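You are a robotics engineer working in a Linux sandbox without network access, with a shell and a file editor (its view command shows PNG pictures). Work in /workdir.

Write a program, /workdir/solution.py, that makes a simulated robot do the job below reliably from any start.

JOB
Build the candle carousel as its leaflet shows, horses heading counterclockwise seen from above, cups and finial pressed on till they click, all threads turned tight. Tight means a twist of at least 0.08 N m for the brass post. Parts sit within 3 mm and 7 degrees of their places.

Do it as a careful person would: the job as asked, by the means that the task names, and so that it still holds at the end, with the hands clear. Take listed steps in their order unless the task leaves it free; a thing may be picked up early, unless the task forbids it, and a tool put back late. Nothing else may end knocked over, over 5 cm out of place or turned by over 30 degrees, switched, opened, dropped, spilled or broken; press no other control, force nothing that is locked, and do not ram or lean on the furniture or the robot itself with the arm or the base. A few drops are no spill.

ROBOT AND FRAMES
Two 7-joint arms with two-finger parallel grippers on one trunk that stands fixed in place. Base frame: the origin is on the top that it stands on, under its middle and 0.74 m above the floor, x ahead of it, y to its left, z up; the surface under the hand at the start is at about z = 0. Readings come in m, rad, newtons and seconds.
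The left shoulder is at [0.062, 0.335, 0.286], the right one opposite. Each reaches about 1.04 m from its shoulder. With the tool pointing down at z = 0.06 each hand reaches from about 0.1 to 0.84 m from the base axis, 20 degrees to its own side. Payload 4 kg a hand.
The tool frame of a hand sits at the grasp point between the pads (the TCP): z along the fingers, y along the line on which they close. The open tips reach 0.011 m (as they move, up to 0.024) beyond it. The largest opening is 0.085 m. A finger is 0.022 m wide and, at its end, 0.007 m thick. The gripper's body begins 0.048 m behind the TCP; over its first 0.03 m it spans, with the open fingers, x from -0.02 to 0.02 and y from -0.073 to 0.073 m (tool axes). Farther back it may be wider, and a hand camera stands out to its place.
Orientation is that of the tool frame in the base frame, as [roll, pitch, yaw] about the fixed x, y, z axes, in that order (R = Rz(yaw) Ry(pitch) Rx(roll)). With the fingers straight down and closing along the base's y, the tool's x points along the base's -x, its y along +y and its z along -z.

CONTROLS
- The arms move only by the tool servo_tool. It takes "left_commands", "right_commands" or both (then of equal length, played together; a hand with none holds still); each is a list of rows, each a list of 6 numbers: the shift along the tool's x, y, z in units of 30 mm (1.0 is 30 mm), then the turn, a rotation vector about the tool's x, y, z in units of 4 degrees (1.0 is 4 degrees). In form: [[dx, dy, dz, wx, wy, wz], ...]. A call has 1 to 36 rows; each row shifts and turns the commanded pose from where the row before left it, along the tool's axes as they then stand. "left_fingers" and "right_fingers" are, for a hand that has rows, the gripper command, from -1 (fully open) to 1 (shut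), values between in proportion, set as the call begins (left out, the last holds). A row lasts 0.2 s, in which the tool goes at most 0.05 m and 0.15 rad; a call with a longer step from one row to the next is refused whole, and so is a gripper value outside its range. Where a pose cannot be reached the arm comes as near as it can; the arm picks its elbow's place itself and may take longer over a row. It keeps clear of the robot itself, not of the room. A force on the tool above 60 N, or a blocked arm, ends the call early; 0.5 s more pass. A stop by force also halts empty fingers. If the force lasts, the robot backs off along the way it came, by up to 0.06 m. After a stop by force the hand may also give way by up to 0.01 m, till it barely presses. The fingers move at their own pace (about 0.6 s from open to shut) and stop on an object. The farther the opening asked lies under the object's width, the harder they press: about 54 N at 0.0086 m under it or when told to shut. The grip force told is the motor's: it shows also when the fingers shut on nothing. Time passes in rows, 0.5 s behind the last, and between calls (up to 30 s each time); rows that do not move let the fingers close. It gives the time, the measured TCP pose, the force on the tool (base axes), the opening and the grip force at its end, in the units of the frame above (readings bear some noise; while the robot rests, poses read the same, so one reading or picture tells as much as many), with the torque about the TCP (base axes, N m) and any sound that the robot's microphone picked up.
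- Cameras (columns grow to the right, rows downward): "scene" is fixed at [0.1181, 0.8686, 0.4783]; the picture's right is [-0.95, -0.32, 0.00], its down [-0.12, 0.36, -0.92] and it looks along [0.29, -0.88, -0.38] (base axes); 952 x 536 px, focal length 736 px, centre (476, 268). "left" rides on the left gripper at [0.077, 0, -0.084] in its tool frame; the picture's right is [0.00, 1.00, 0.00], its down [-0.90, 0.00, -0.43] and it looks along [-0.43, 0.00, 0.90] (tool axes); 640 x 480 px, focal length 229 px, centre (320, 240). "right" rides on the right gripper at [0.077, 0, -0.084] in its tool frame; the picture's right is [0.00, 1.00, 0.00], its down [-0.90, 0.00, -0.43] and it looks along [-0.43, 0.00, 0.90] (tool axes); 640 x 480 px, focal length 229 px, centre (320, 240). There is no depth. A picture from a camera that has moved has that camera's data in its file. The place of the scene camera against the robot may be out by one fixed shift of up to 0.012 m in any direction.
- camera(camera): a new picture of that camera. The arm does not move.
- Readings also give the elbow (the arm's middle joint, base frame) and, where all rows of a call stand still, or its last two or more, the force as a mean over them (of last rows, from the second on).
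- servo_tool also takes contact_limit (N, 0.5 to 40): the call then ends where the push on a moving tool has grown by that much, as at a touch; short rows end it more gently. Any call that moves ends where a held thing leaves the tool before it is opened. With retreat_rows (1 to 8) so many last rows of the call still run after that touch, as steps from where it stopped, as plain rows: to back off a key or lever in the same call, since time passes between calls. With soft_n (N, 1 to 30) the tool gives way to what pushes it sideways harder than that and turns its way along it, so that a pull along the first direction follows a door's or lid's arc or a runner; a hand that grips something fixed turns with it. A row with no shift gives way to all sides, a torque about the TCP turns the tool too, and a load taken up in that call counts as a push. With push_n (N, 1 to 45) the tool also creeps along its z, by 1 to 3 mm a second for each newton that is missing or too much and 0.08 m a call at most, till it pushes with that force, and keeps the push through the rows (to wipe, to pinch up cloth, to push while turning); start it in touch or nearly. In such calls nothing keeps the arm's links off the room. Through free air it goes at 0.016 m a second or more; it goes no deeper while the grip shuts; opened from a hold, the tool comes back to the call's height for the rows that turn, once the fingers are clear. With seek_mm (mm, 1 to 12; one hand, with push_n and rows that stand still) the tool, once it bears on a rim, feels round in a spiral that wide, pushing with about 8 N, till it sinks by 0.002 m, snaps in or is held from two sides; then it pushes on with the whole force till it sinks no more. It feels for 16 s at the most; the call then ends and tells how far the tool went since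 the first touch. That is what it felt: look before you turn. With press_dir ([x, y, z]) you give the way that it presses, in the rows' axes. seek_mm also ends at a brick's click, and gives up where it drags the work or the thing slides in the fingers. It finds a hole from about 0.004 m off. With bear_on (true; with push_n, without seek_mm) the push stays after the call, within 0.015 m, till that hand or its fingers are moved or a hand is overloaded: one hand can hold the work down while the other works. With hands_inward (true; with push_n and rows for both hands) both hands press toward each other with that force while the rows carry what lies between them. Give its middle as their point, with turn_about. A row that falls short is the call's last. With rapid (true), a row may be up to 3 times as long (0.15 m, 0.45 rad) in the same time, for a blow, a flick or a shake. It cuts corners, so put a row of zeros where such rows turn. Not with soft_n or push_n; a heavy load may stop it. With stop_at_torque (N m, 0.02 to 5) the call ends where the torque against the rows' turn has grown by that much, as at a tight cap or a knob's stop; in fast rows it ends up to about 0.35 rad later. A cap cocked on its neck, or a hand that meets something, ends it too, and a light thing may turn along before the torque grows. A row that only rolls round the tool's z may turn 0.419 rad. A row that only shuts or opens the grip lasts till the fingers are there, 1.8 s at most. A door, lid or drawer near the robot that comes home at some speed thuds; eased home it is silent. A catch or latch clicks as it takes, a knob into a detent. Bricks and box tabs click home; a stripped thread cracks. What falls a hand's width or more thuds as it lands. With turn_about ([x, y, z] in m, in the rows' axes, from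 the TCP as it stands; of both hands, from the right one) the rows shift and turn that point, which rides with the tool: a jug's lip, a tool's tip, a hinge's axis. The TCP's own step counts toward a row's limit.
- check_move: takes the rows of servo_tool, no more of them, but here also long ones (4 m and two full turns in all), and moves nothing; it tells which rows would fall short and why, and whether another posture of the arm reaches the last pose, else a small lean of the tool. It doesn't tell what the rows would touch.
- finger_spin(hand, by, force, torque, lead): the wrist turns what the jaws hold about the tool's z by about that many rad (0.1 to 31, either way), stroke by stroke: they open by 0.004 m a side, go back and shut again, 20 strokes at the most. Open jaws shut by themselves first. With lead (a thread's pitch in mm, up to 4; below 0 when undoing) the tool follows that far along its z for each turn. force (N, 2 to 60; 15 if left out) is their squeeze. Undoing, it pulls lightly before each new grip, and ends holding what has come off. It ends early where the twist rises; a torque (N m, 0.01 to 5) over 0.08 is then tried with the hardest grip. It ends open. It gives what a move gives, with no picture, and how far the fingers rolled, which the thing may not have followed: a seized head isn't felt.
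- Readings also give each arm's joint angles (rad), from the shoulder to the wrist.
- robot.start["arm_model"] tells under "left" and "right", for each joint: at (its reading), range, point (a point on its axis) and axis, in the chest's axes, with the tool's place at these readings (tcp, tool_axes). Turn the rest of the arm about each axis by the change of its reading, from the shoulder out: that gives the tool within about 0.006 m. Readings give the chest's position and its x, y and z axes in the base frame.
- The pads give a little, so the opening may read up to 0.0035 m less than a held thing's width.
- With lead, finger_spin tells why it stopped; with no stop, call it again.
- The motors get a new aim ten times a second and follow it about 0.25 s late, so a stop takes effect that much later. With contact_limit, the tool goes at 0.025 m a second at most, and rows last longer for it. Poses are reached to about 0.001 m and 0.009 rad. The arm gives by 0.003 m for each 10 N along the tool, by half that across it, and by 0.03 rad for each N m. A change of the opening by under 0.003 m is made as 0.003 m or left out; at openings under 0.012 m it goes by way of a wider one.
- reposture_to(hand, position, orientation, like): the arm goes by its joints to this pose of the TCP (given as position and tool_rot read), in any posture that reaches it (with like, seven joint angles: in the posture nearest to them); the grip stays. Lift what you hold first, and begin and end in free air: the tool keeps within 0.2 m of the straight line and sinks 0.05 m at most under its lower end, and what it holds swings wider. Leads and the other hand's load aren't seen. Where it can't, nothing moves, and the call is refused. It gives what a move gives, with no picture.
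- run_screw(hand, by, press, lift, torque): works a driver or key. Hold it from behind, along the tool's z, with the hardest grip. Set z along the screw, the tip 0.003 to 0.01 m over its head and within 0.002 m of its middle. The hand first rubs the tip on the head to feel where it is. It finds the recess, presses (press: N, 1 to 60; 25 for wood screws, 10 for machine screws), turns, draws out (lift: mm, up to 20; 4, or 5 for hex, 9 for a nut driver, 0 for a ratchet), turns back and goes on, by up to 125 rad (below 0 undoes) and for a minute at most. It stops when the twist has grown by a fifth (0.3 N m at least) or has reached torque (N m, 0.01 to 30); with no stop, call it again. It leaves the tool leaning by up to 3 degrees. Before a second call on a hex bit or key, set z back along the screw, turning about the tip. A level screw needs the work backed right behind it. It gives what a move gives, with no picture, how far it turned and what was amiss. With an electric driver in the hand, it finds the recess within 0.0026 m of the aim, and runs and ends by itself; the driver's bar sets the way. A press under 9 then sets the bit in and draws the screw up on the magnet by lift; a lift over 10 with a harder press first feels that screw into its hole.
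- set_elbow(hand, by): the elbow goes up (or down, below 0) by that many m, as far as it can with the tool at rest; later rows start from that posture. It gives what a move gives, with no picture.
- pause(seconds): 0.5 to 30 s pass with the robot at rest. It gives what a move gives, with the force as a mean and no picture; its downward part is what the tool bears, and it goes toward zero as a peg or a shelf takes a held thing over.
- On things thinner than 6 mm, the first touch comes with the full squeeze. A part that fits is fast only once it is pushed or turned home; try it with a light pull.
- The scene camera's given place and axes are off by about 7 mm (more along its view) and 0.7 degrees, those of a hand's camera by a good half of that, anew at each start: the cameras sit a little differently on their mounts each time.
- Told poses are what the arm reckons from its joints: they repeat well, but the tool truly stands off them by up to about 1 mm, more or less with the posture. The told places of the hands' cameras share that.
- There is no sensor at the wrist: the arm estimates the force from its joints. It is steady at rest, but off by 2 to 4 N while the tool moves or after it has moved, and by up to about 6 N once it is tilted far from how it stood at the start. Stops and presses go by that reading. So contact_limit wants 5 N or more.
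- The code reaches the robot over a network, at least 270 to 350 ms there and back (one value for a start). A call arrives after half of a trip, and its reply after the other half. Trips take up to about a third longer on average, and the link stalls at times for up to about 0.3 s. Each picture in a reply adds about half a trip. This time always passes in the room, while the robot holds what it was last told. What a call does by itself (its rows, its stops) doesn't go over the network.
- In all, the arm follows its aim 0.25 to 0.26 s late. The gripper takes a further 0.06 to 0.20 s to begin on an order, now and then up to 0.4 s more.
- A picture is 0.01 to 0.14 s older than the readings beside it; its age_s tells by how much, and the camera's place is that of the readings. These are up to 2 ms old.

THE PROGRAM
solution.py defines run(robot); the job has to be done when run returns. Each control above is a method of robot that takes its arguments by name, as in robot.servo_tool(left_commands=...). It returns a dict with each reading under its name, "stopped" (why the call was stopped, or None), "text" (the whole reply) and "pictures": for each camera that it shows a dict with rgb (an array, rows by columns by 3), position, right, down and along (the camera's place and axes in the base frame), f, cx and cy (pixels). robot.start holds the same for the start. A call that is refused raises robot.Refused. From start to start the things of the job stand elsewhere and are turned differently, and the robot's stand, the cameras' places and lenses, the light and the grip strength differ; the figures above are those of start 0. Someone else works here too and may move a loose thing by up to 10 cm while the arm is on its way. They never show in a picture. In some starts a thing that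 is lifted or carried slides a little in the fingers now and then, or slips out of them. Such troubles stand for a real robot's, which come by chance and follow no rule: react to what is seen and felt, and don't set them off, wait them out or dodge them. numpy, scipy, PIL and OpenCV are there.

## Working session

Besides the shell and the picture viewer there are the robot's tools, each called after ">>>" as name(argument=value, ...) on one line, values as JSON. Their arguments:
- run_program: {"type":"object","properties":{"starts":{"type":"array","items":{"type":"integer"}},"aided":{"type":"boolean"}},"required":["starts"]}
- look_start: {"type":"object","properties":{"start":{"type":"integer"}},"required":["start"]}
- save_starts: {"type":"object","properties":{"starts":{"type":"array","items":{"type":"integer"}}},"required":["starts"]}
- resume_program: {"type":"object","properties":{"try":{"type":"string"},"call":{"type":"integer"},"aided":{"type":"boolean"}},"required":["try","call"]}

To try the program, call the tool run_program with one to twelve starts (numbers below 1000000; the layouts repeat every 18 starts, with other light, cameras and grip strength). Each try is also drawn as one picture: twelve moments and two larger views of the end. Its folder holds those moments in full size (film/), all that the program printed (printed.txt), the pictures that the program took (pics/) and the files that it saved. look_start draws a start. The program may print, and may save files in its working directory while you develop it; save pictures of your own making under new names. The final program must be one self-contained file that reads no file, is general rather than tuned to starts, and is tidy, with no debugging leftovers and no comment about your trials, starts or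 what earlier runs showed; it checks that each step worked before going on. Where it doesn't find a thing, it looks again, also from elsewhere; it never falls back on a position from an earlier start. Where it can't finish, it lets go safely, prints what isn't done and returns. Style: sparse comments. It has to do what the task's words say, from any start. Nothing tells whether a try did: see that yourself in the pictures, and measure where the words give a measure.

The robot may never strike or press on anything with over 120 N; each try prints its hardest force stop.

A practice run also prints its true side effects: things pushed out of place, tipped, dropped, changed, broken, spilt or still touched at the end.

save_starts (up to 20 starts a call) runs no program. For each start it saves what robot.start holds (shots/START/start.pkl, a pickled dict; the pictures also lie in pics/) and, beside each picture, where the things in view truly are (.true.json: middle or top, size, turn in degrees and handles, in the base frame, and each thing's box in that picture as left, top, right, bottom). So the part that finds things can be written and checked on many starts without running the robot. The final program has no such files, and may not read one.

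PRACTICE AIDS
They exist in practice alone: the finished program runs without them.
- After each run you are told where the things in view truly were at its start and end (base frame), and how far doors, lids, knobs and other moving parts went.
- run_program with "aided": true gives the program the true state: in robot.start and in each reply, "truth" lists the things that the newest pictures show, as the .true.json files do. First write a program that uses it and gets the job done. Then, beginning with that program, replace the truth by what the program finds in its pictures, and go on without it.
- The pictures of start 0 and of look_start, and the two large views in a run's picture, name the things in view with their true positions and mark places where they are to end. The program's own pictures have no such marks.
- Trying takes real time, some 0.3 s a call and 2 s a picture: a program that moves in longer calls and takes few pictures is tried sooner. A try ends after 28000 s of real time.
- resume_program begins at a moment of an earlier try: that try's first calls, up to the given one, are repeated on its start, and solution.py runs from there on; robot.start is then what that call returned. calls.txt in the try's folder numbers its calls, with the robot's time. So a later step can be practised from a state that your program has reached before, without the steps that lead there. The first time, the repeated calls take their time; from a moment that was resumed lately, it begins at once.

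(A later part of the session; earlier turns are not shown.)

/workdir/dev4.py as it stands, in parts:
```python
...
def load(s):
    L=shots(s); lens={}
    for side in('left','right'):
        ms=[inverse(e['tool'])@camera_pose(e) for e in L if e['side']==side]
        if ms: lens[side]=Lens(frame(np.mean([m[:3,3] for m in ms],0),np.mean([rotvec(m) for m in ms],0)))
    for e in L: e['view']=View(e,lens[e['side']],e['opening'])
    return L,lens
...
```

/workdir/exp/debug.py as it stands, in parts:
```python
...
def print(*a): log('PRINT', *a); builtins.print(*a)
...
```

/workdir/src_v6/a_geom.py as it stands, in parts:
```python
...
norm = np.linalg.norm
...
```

View /workdir/runs/031_start120/film.png

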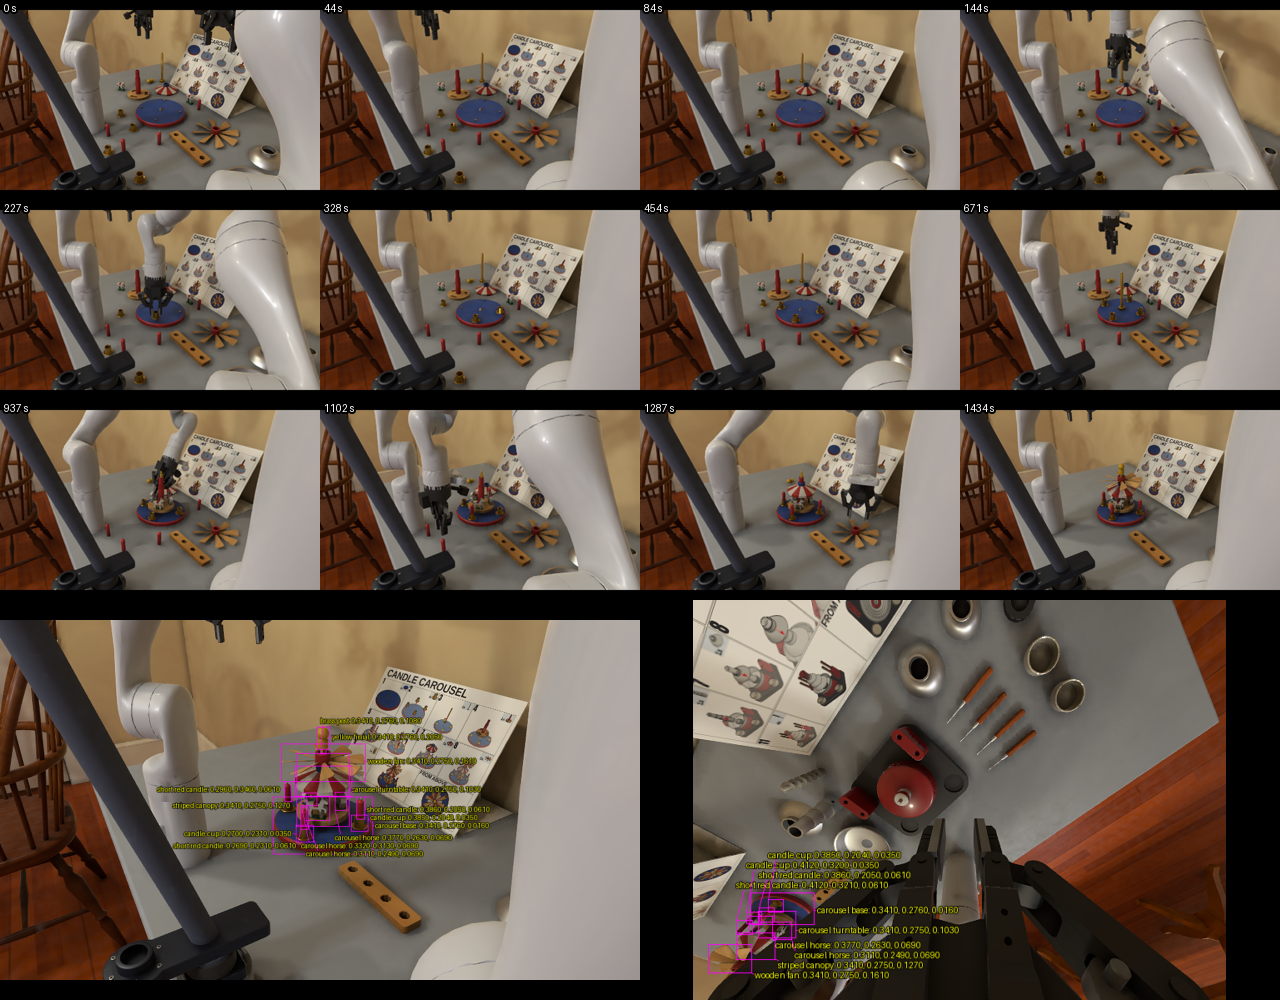

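```bash
cd /workdir && python3 -c "
import cv2
a=cv2.imread('runs/031_start120/film.png'); print(a.shape)
b=a[700:880,230:430]; c=cv2.imread('start0/pics/000_scene.png'); print(c.shape)
cv2.imwrite('v/a.png',cv2.resize(b,None,fx=4,fy=4,interpolation=cv2.INTER_CUBIC))"
cat > judge.py <<'EOF'
# usage: python3 judge.py < file with lines "START: end-state text"
import re,sys,numpy as np
Z={'carousel turntable':.103,'carousel horse':.069,'short red candle':.061,'candle cup':.035,'striped canopy':.127,'wooden fan':.161,'brass post':.108,'yellow finial':.205}
for l in sys.stdin:
    if ':' not in l: continue
    name,l=l.split(':',1); T=[(m[1].strip(),np.array(eval(m[2])),float(m[3])) for m in re.finditer(r'([a-z ]+) middle (\[[^\]]*\]), turned (\S+)',l)]
    _,c,yaw=T[0]; tt=[t for t in T if 'turntable' in t[0]][0]; worst=0; ang=0
    for k,p,y in T[1:]:
        d=(p-c)[:2]
        if 'horse' in k: g=[.0391*np.array([np.cos(a),np.sin(a)]) for a in np.radians(tt[2]+np.array([30,150,270]))]; i=np.argmin([np.linalg.norm(d-x) for x in g]); ang=max(ang,abs((y-tt[2]-[30,150,270][i]-90+180)%360-180))
        elif 'candle' in k: g=[.084*np.array([np.cos(a),np.sin(a)]) for a in np.radians(yaw+np.array([45,135,225,315]))]
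        else: g=[np.zeros(2)]
        worst=max(worst,np.hypot(min(np.linalg.norm(d-x) for x in g),p[2]-Z[k]))
    print(name,len(T),'worst %.1f mm, horse heading %.0f deg'%(worst*1000,ang))
EOF
python3 judge.py <<'EOF'
120: carousel base middle [0.341, 0.276, 0.016], turned -103.0 degrees; carousel turntable middle [0.341, 0.275, 0.103], turned -47.0 degrees; carousel horse middle [0.377, 0.263, 0.069], turned 73.0 degrees; carousel horse middle [0.332, 0.313, 0.069], turned -169.0 degrees; carousel horse middle [0.311, 0.249, 0.069], turned -47.0 degrees; striped canopy middle [0.341, 0.275, 0.127], turned -13.0 degrees; wooden fan middle [0.341, 0.275, 0.161], turned 18.0 degrees; short red candle middle [0.412, 0.321, 0.061], turned -164.0 degrees; short red candle middle [0.386, 0.205, 0.061], turned 68.0 degrees; short red candle middle [0.269, 0.231, 0.061], turned 177.0 degrees; short red candle middle [0.296, 0.346, 0.061], turned -34.0 degrees; brass post middle [0.341, 0.276, 0.108], turned -175.0 degrees; yellow finial middle [0.341, 0.276, 0.205], turned -118.0 degrees; candle cup middle [0.412, 0.32, 0.035], turned -46.0 degrees; candle cup middle [0.385, 0.204, 0.035], turned -11.0 degrees; candle cup middle [0.27, 0.231, 0.035], turned 55.0 degrees
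122: carousel base middle [0.339, -0.027, 0.016], turned -99.0 degrees; carousel turntable middle [0.339, -0.027, 0.103], turned -112.0 degrees; carousel horse middle [0.344, -0.066, 0.069], turned 8.0 degrees; carousel horse middle [0.369, -0.003, 0.069], turned 128.0 degrees; carousel horse middle [0.302, -0.013, 0.069], turned -112.0 degrees; striped canopy middle [0.339, -0.027, 0.127], turned -83.0 degrees; wooden fan middle [0.339, -0.027, 0.161], turned -143.0 degrees; short red candle middle [0.389, -0.095, 0.061], turned -16.0 degrees; short red candle middle [0.406, 0.022, 0.061], turned 39.0 degrees; short red candle middle [0.289, 0.04, 0.061], turned 180.0 degrees; short red candle middle [0.271, -0.078, 0.061], turned -130.0 degrees; brass post middle [0.339, -0.027, 0.108], turned -158.0 degrees; yellow finial middle [0.339, -0.027, 0.205], turned 172.0 degrees; candle cup middle [0.389, -0.095, 0.035], turned -18.0 degrees; candle cup middle [0.406, 0.022, 0.035], turned 2.0 degrees; candle cup middle [0.289, 0.04, 0.035], turned -5.0 degrees
124: carousel base middle [0.335, -0.032, 0.016], turned -93.0 degrees; carousel turntable middle [0.334, -0.032, 0.103], turned 86.0 degrees; carousel horse middle [0.313, -0.064, 0.069], turned -32.0 degrees; carousel horse middle [0.317, 0.003, 0.069], turned -153.0 degrees; carousel horse middle [0.374, -0.035, 0.069], turned 86.0 degrees; striped canopy middle [0.334, -0.032, 0.127], turned -48.0 degrees; wooden fan middle [0.335, -0.032, 0.161], turned -93.0 degrees; short red candle middle [0.279, 0.031, 0.061], turned -48.0 degrees; short red candle middle [0.397, 0.025, 0.061], turned -21.0 degrees; short red candle middle [0.391, -0.094, 0.061], turned -156.0 degrees; short red candle middle [0.273, -0.088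, 0.061], turned -76.0 degrees; brass post middle [0.335, -0.032, 0.108], turned 176.0 degrees; yellow finial middle [0.335, -0.032, 0.205], turned -131.0 degrees; candle cup middle [0.272, -0.088, 0.035], turned 133.0 degrees; candle cup middle [0.391, -0.094, 0.035], turned -165.0 degrees; candle cup middle [0.279, 0.031, 0.035], turned -104.0 degrees
EOF
```

```text
(1000, 1280, 3)
(536, 952, 3)
120 16 worst 2.1 mm, horse heading 2 deg
122 16 worst 1.6 mm, horse heading 0 deg
124 16 worst 1.0 mm, horse heading 2 deg
```

View /workdir/v/a.png

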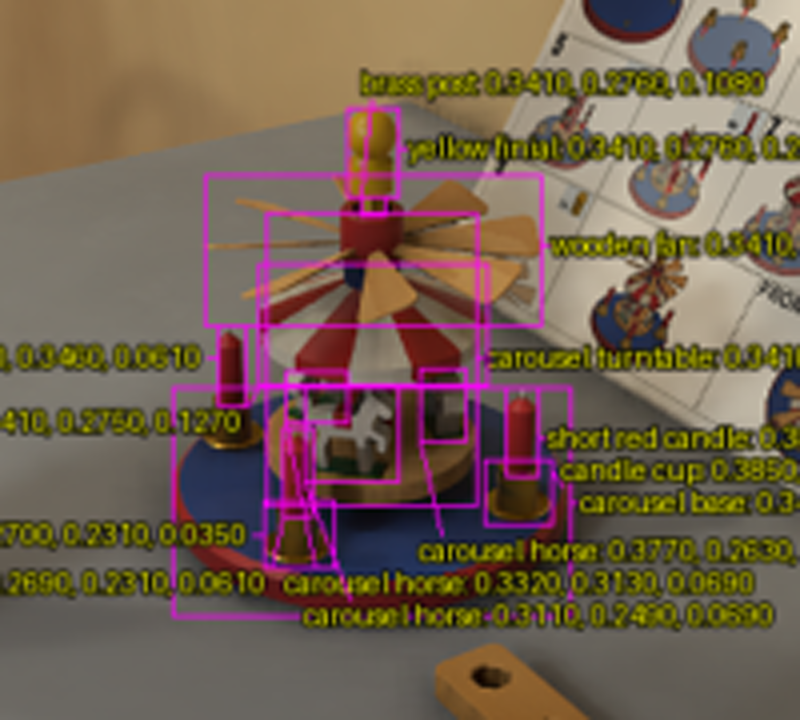

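>>> run_program(starts=[128,129,130,131,132,133,134,135], aided=false)

```text
start 128: the program ran to its end; ended at 1168 s after 423 calls; force stops 0; side effects: none; picture: runs/032_start128/film.png
truly, at the start (base frame, m): carousel base middle [0.333, 0.07, 0.016], turned -90.0 degrees; carousel turntable middle [0.309, 0.297, 0.067], turned 74.0 degrees; carousel horse middle [0.185, 0.218, 0.029], turned -170.0 degrees; carousel horse middle [0.116, 0.247, 0.029], turned 75.0 degrees; carousel horse middle [0.306, 0.46, 0.029], turned -118.0 degrees; striped canopy middle [0.483, 0.25, 0.021], turned -90.0 degrees; wooden fan middle [0.433, -0.155, 0.013], turned -80.0 degrees; short red candle middle [0.19, 0.003, 0.027], turned -160.0 degrees; short red candle middle [0.167, 0.107, 0.027], turned -87.0 degrees; short red candle middle [0.204, -0.285, 0.027], turned -155.0 degrees; short red candle middle [0.194, -0.065, 0.027], turned 177.0 degrees; brass post middle [0.53, 0.394, 0.086], turned 17.0 degrees; yellow finial middle [0.492, 0.141, 0.012], turned -76.0 degrees; candle cup middle [0.102, 0.052, 0.013], turned -37.0 degrees; candle cup middle [0.218, -0.13, 0.013], turned -11.0 degrees; candle cup middle [0.135, -0.147, 0.013], turned -106.0 degrees
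truly, at the end (base frame, m): carousel base middle [0.335, 0.069, 0.016], turned -94.0 degrees; carousel turntable middle [0.335, 0.069, 0.103], turned 129.0 degrees; carousel horse middle [0.341, 0.03, 0.069], turned 9.0 degrees; carousel horse middle [0.366, 0.093, 0.069], turned 130.0 degrees; carousel horse middle [0.299, 0.083, 0.069], turned -112.0 degrees; striped canopy middle [0.335, 0.069, 0.127], turned 26.0 degrees; wooden fan middle [0.336, 0.068, 0.161], turned 41.0 degrees; short red candle middle [0.279, 0.132, 0.061], turned -76.0 degrees; short red candle middle [0.272, 0.013, 0.061], turned -165.0 degrees; short red candle middle [0.39, 0.005, 0.061], turned -159.0 degrees; short red candle middle [0.398, 0.124, 0.061], turned -170.0 degrees; brass post middle [0.335, 0.069, 0.108], turned -134.0 degrees; yellow finial middle [0.335, 0.069, 0.205], turned -169.0 degrees; candle cup middle [0.279, 0.132, 0.035], turned -75.0 degrees; candle cup middle [0.39, 0.006, 0.035], turned -58.0 degrees; candle cup middle [0.271, 0.013, 0.035], turned -151.0 degrees
The carousel is built.

start 129: the program ran to its end; ended at 1658 s after 568 calls; force stops 0; side effects: none; picture: runs/032_start129/film.png
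truly, at the start (base frame, m): carousel base middle [0.333, 0.07, 0.016], turned -90.0 degrees; carousel turntable middle [0.313, 0.304, 0.067], turned 85.0 degrees; carousel horse middle [0.357, 0.415, 0.029], turned 130.0 degrees; carousel horse middle [0.505, 0.389, 0.029], turned -43.0 degrees; carousel horse middle [0.251, 0.449, 0.029], turned -75.0 degrees; striped canopy middle [0.451, 0.267, 0.021], turned 1.0 degrees; wooden fan middle [0.433, -0.155, 0.013], turned -80.0 degrees; short red candle middle [0.089, 0.007, 0.027], turned -168.0 degrees; short red candle middle [0.198, -0.059, 0.027], turned 14.0 degrees; short red candle middle [0.23, -0.101, 0.027], turned -21.0 degrees; short red candle middle [0.072, -0.134, 0.027], turned 46.0 degrees; brass post middle [0.449, 0.365, 0.086], turned 0.0 degrees; yellow finial middle [0.486, 0.134, 0.012], turned -28.0 degrees; candle cup middle [0.129, 0.083, 0.013], turned 35.0 degrees; candle cup middle [0.482, 0.004, 0.013], turned 177.0 degrees; candle cup middle [0.122, -0.194, 0.013], turned -79.0 degrees
truly, at the end (base frame, m): carousel base middle [0.332, 0.065, 0.016], turned -91.0 degrees; carousel turntable middle [0.332, 0.065, 0.103], turned -48.0 degrees; carousel horse middle [0.302, 0.039, 0.069], turned -47.0 degrees; carousel horse middle [0.369, 0.053, 0.069], turned 72.0 degrees; carousel horse middle [0.324, 0.103, 0.069], turned -168.0 degrees; striped canopy middle [0.332, 0.065, 0.127], turned -60.0 degrees; wooden fan middle [0.331, 0.065, 0.161], turned -92.0 degrees; short red candle middle [0.274, 0.126, 0.061], turned -65.0 degrees; short red candle middle [0.272, 0.007, 0.061], turned -138.0 degrees; short red candle middle [0.393, 0.123, 0.061], turned -97.0 degrees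; short red candle middle [0.39, 0.004, 0.061], turned -30.0 degrees; brass post middle [0.332, 0.065, 0.108], turned -145.0 degrees; yellow finial middle [0.332, 0.065, 0.205], turned 145.0 degrees; candle cup middle [0.274, 0.126, 0.035], turned -175.0 degrees; candle cup middle [0.271, 0.007, 0.035], turned -138.0 degrees; candle cup middle [0.39, 0.004, 0.035], turned -138.0 degrees
Trouble: the horse slipped out
Trouble: the horse slipped out
Trouble: the finial slipped out
The carousel is built.

start 130: the program ran to its end; ended at 1395 s after 489 calls; force stops 0; side effects: none; picture: runs/032_start130/film.png
truly, at the start (base frame, m): carousel base middle [0.333, 0.37, 0.016], turned -90.0 degrees; carousel turntable middle [0.151, 0.568, 0.067], turned -57.0 degrees; carousel horse middle [0.344, 0.795, 0.029], turned 157.0 degrees; carousel horse middle [0.645, 0.704, 0.029], turned -170.0 degrees; carousel horse middle [0.279, 0.709, 0.029], turned 25.0 degrees; striped canopy middle [0.483, 0.55, 0.021], turned -90.0 degrees; wooden fan middle [0.433, 0.145, 0.013], turned -80.0 degrees; short red candle middle [0.117, 0.407, 0.027], turned 5.0 degrees; short red candle middle [0.152, 0.314, 0.027], turned 46.0 degrees; short red candle middle [0.222, 0.223, 0.027], turned 81.0 degrees; short red candle middle [0.246, 0.036, 0.027], turned -174.0 degrees; brass post middle [0.504, 0.67, 0.086], turned 5.0 degrees; yellow finial middle [0.426, 0.65, 0.012], turned 33.0 degrees; candle cup middle [0.135, 0.181, 0.013], turned 21.0 degrees; candle cup middle [0.217, 0.094, 0.013], turned 129.0 degrees; candle cup middle [0.158, 0.26, 0.013], turned 173.0 degrees
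truly, at the end (base frame, m): carousel base middle [0.336, 0.371, 0.016], turned -97.0 degrees; carousel turntable middle [0.336, 0.37, 0.103], turned 12.0 degrees; carousel horse middle [0.299, 0.382, 0.069], turned -108.0 degrees; carousel horse middle [0.345, 0.332, 0.069], turned 12.0 degrees; carousel horse middle [0.365, 0.396, 0.069], turned 134.0 degrees; striped canopy middle [0.336, 0.37, 0.127], turned 22.0 degrees; wooden fan middle [0.335, 0.37, 0.161], turned 157.0 degrees; short red candle middle [0.285, 0.437, 0.061], turned -32.0 degrees; short red candle middle [0.387, 0.304, 0.061], turned 38.0 degrees; short red candle middle [0.269, 0.319, 0.061], turned 150.0 degrees; short red candle middle [0.403, 0.422, 0.061], turned -32.0 degrees; candle cup middle [0.387, 0.304, 0.035], turned 89.0 degrees; candle cup middle [0.402, 0.422, 0.035], turned -58.0 degrees; candle cup middle [0.285, 0.437, 0.035], turned 131.0 degrees; candle cup middle [0.269, 0.319, 0.035], turned -111.0 degrees; dipping fork middle [0.321, -0.555, 0.006], turned -178.0 degrees
Trouble: the horse does not go in
Trouble: the fan is not where it was
The carousel is built.

start 131: the program ran to its end; ended at 1358 s after 499 calls; force stops 0; side effects: none; picture: runs/032_start131/film.png
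truly, at the start (base frame, m): carousel base middle [0.335, -0.142, 0.016], turned -89.0 degrees; carousel turntable middle [0.24, 0.066, 0.067], turned -92.0 degrees; carousel horse middle [0.104, 0.21, 0.029], turned -150.0 degrees; carousel horse middle [0.369, 0.287, 0.029], turned 93.0 degrees; carousel horse middle [0.525, 0.234, 0.029], turned -67.0 degrees; striped canopy middle [0.483, 0.05, 0.021], turned -90.0 degrees; wooden fan middle [0.447, -0.349, 0.013], turned -90.0 degrees; short red candle middle [0.183, -0.063, 0.027], turned 134.0 degrees; short red candle middle [0.204, -0.447, 0.027], turned -75.0 degrees; short red candle middle [0.36, -0.488, 0.027], turned 99.0 degrees; brass post middle [0.446, 0.207, 0.086], turned 7.0 degrees; yellow finial middle [0.351, 0.079, 0.012], turned 156.0 degrees; candle cup middle [0.066, -0.167, 0.013], turned 116.0 degrees; candle cup middle [0.17, -0.316, 0.013], turned 92.0 degrees; candle cup middle [0.136, -0.245, 0.013], turned -91.0 degrees; candle cup middle [0.155, -0.188, 0.013], turned 31.0 degrees
truly, at the end (base frame, m): carousel base middle [0.336, -0.137, 0.016], turned -91.0 degrees; carousel turntable middle [0.336, -0.137, 0.103], turned 45.0 degrees; carousel horse middle [0.346, -0.1, 0.069], turned 166.0 degrees; carousel horse middle [0.299, -0.148, 0.069], turned -74.0 degrees; carousel horse middle [0.363, -0.165, 0.069], turned 45.0 degrees; striped canopy middle [0.337, -0.137, 0.127], turned -105.0 degrees; wooden fan middle [0.336, -0.137, 0.161], turned -90.0 degrees; short red candle middle [0.277, -0.077, 0.061], turned 58.0 degrees; short red candle middle [0.396, -0.079, 0.061], turned 32.0 degrees; short red candle middle [0.276, -0.196, 0.061], turned 59.0 degrees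; short red candle middle [0.394, -0.197, 0.061], turned 23.0 degrees; yellow finial middle [0.336, -0.137, 0.205], turned -76.0 degrees; candle cup middle [0.394, -0.197, 0.035], turned -5.0 degrees; candle cup middle [0.396, -0.078, 0.035], turned 89.0 degrees; candle cup middle [0.276, -0.196, 0.035], turned -151.0 degrees; candle cup middle [0.277, -0.077, 0.035], turned -11.0 degrees
Trouble: the cup is not where it was
Trouble: the candle has slid in the fingers
The carousel is built.

start 132: the program ran to its end; ended at 1744 s after 606 calls; force stops 0; side effects: none; picture: runs/032_start132/film.png
truly, at the start (base frame, m): carousel base middle [0.333, 0.17, 0.016], turned -90.0 degrees; carousel turntable middle [0.237, 0.51, 0.067], turned -166.0 degrees; carousel horse middle [0.296, 0.322, 0.029], turned 135.0 degrees; carousel horse middle [0.34, 0.454, 0.029], turned -68.0 degrees; striped canopy middle [0.455, 0.355, 0.021], turned -94.0 degrees; wooden fan middle [0.433, -0.055, 0.013], turned -80.0 degrees; short red candle middle [0.199, 0.087, 0.027], turned -144.0 degrees; short red candle middle [0.223, -0.077, 0.027], turned -24.0 degrees; short red candle middle [0.346, -0.189, 0.027], turned -87.0 degrees; brass post middle [0.458, 0.497, 0.086], turned 28.0 degrees; yellow finial middle [0.501, 0.164, 0.012], turned 139.0 degrees; candle cup middle [0.217, 0.317, 0.013], turned -172.0 degrees; candle cup middle [0.123, -0.003, 0.013], turned 125.0 degrees; candle cup middle [0.189, -0.249, 0.013], turned -27.0 degrees; candle cup middle [0.194, -0.158, 0.013], turned -143.0 degrees; large tier middle [0.483, -0.233, 0.017], turned -90.0 degrees
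truly, at the end (base frame, m): carousel base middle [0.339, 0.17, 0.016], turned -94.0 degrees; carousel turntable middle [0.339, 0.17, 0.103], turned 157.0 degrees; carousel horse middle [0.301, 0.166, 0.069], turned -83.0 degrees; carousel horse middle [0.355, 0.206, 0.069], turned 157.0 degrees; striped canopy middle [0.34, 0.171, 0.127], turned 71.0 degrees; wooden fan middle [0.34, 0.17, 0.161], turned 26.0 degrees; short red candle middle [0.403, 0.226, 0.061], turned -148.0 degrees; short red candle middle [0.276, 0.115, 0.061], turned 95.0 degrees; short red candle middle [0.284, 0.234, 0.061], turned -144.0 degrees; yellow finial middle [0.339, 0.17, 0.205], turned 160.0 degrees; candle cup middle [0.284, 0.234, 0.035], turned 5.0 degrees; candle cup middle [0.276, 0.115, 0.035], turned 106.0 degrees; candle cup middle [0.394, 0.107, 0.035], turned -61.0 degrees; candle cup middle [0.403, 0.225, 0.035], turned 63.0 degrees; fountain base middle [0.333, -0.53, 0.054], turned -90.0 degrees; plastic auger middle [0.508, -0.4, 0.057], turned -90.0 degrees
Trouble: the horse is not to be seen in its place
Trouble: the horse is not to be seen in its place
Trouble: the candle has slid in the fingers
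The carousel is built.

start 133: the program ran to its end; ended at 1297 s after 460 calls; force stops 0; side effects: none; picture: runs/032_start133/film.png
truly, at the start (base frame, m): carousel base middle [0.333, 0.07, 0.016], turned -90.0 degrees; carousel turntable middle [0.286, 0.382, 0.067], turned 123.0 degrees; carousel horse middle [0.195, 0.507, 0.029], turned 119.0 degrees; carousel horse middle [0.251, 0.226, 0.029], turned -66.0 degrees; carousel horse middle [0.404, 0.452, 0.029], turned -72.0 degrees; striped canopy middle [0.457, 0.27, 0.021], turned -107.0 degrees; wooden fan middle [0.433, -0.155, 0.013], turned -80.0 degrees; short red candle middle [0.157, -0.338, 0.027], turned 77.0 degrees; short red candle middle [0.143, -0.005, 0.027], turned -12.0 degrees; short red candle middle [0.243, -0.209, 0.027], turned -62.0 degrees; short red candle middle [0.202, -0.005, 0.027], turned 102.0 degrees; brass post middle [0.464, 0.394, 0.086], turned -3.0 degrees; yellow finial middle [0.488, -0.003, 0.012], turned 106.0 degrees; candle cup middle [0.137, 0.104, 0.013], turned -10.0 degrees; candle cup middle [0.183, -0.133, 0.013], turned 137.0 degrees; candle cup middle [0.122, -0.081, 0.013], turned -180.0 degrees
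truly, at the end (base frame, m): carousel base middle [0.333, 0.067, 0.016], turned -94.0 degrees; carousel turntable middle [0.332, 0.067, 0.103], turned -157.0 degrees; carousel horse middle [0.37, 0.062, 0.069], turned 83.0 degrees; carousel horse middle [0.317, 0.103, 0.069], turned -156.0 degrees; striped canopy middle [0.332, 0.066, 0.127], turned -124.0 degrees; wooden fan middle [0.333, 0.067, 0.161], turned 56.0 degrees; short red candle middle [0.278, 0.13, 0.061], turned -136.0 degrees; short red candle middle [0.388, 0.004, 0.061], turned -91.0 degrees; short red candle middle [0.396, 0.122, 0.061], turned -141.0 degrees; yellow finial middle [0.333, 0.067, 0.205], turned -63.0 degrees; candle cup middle [0.278, 0.131, 0.035], turned 135.0 degrees; candle cup middle [0.269, 0.012, 0.035], turned -168.0 degrees; candle cup middle [0.396, 0.122, 0.035], turned -94.0 degrees; candle cup middle [0.388, 0.004, 0.035], turned -27.0 degrees; fountain base middle [0.333, -0.63, 0.054], turned -90.0 degrees; steel tower middle [0.443, -0.445, 0.066], turned -90.0 degrees
The carousel is built.

start 134: the program ran to its end; ended at 1172 s after 438 calls; force stops 0; side effects: none; picture: runs/032_start134/film.png
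truly, at the start (base frame, m): carousel base middle [0.333, 0.07, 0.016], turned -90.0 degrees; carousel turntable middle [0.293, 0.27, 0.067], turned -65.0 degrees; carousel horse middle [0.235, 0.411, 0.029], turned -170.0 degrees; carousel horse middle [0.177, 0.384, 0.029], turned 120.0 degrees; striped canopy middle [0.483, 0.25, 0.021], turned -90.0 degrees; wooden fan middle [0.433, -0.155, 0.013], turned -80.0 degrees; short red candle middle [0.181, -0.141, 0.027], turned -158.0 degrees; short red candle middle [0.093, -0.103, 0.027], turned 139.0 degrees; short red candle middle [0.122, 0.021, 0.027], turned -138.0 degrees; brass post middle [0.428, 0.423, 0.086], turned 27.0 degrees; yellow finial middle [0.399, 0.232, 0.012], turned 97.0 degrees; candle cup middle [0.489, 0.083, 0.013], turned -159.0 degrees; candle cup middle [0.093, 0.089, 0.013], turned -97.0 degrees; candle cup middle [0.235, -0.107, 0.013], turned 167.0 degrees; candle cup middle [0.168, -0.224, 0.013], turned -101.0 degrees; candle block middle [0.296, -0.165, 0.008], turned -90.0 degrees
truly, at the end (base frame, m): carousel base middle [0.33, 0.068, 0.016], turned -94.0 degrees; carousel turntable middle [0.33, 0.068, 0.103], turned 11.0 degrees; carousel horse middle [0.359, 0.093, 0.069], turned 131.0 degrees; carousel horse middle [0.293, 0.08, 0.069], turned -109.0 degrees; carousel horse middle [0.338, 0.029, 0.069], turned 11.0 degrees; striped canopy middle [0.33, 0.067, 0.127], turned 159.0 degrees; wooden fan middle [0.33, 0.068, 0.161], turned 101.0 degrees; short red candle middle [0.394, 0.123, 0.061], turned -145.0 degrees; short red candle middle [0.385, 0.005, 0.061], turned -153.0 degrees; short red candle middle [0.266, 0.013, 0.061], turned -14.0 degrees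; short red candle middle [0.275, 0.131, 0.061], turned -52.0 degrees; brass post middle [0.33, 0.068, 0.108], turned -127.0 degrees; yellow finial middle [0.33, 0.068, 0.205], turned 159.0 degrees; candle cup middle [0.266, 0.013, 0.035], turned 105.0 degrees; candle cup middle [0.275, 0.132, 0.035], turned 36.0 degrees; candle cup middle [0.385, 0.005, 0.035], turned 117.0 degrees
The carousel is built.

start 135: the program ran to its end; ended at 1286 s after 467 calls; force stops 0; side effects: none; picture: runs/032_start135/film.png
truly, at the start (base frame, m): carousel base middle [0.333, -0.03, 0.016], turned -90.0 degrees; carousel turntable middle [0.264, 0.389, 0.067], turned 151.0 degrees; carousel horse middle [0.337, 0.247, 0.029], turned -58.0 degrees; carousel horse middle [0.21, 0.168, 0.029], turned 103.0 degrees; carousel horse middle [0.091, 0.027, 0.029], turned -69.0 degrees; striped canopy middle [0.447, 0.163, 0.021], turned -88.0 degrees; wooden fan middle [0.419, -0.261, 0.013], turned 2.0 degrees; short red candle middle [0.242, 0.112, 0.027], turned -98.0 degrees; short red candle middle [0.209, -0.354, 0.027], turned -114.0 degrees; short red candle middle [0.126, -0.11, 0.027], turned 155.0 degrees; short red candle middle [0.172, -0.475, 0.027], turned 41.0 degrees; brass post middle [0.406, 0.348, 0.086], turned -28.0 degrees; yellow finial middle [0.499, -0.05, 0.012], turned 157.0 degrees; candle cup middle [0.186, -0.085, 0.013], turned -60.0 degrees; candle cup middle [0.163, 0.003, 0.013], turned -6.0 degrees; candle cup middle [0.077, -0.061, 0.013], turned 64.0 degrees
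truly, at the end (base frame, m): carousel base middle [0.329, -0.031, 0.016], turned -90.0 degrees; carousel turntable middle [0.329, -0.032, 0.103], turned 48.0 degrees; carousel horse middle [0.358, -0.058, 0.069], turned 49.0 degrees; carousel horse middle [0.337, 0.006, 0.069], turned 167.0 degrees; carousel horse middle [0.292, -0.043, 0.069], turned -72.0 degrees; striped canopy middle [0.329, -0.032, 0.127], turned -115.0 degrees; wooden fan middle [0.329, -0.031, 0.161], turned 165.0 degrees; short red candle middle [0.388, 0.029, 0.061], turned -98.0 degrees; short red candle middle [0.269, 0.027, 0.061], turned 80.0 degrees; short red candle middle [0.389, -0.091, 0.061], turned -3.0 degrees; yellow finial middle [0.329, -0.031, 0.205], turned -165.0 degrees; candle cup middle [0.388, 0.028, 0.035], turned 143.0 degrees; candle cup middle [0.269, 0.028, 0.035], turned 112.0 degrees; candle cup middle [0.389, -0.091, 0.035], turned 125.0 degrees; steel tower middle [0.443, -0.545, 0.066], turned -90.0 degrees; steel basin middle [0.308, -0.495, 0.016], turned -90.0 degrees
The carousel is built.
```

```bash
cd /workdir && cat > ends.py <<'EOF'
import sys,glob,json,cv2,numpy as np
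# ends.py RUN x y ... : last four hand pictures, cropped round the carousel
rows=[]
for run,x,y in zip(*[iter(sys.argv[1:])]*3):
    fs=sorted(glob.glob(f'runs/{run}/pics/*.png'),key=lambda f:int(f.split('/')[-1].split('_')[0]))[-4:]; row=[]
    for f in fs:
        p=json.load(open(f[:-4]+'.json')); d=np.array([float(x),float(y),.09])-p['position']; z=d@p['along']
        u=p['cx']+p['f']*(d@p['right'])/z; v=p['cy']+p['f']*(d@p['down'])/z; k=400/(p['f']*.25/z)
        im=(255*(cv2.imread(f)/255)**.7).astype(np.uint8)
        row.append(cv2.warpAffine(im,np.array([[k,0,200-k*u],[0,k,200-k*v]]),(400,400),flags=cv2.INTER_CUBIC))
    rows.append(np.hstack(row))
cv2.imwrite('v/a.png',np.vstack(rows))
EOF
python3 ends.py 032_start132 .339 .17 032_start133 .333 .067 032_start135 .329 -.031
```

```text
(no output)
```

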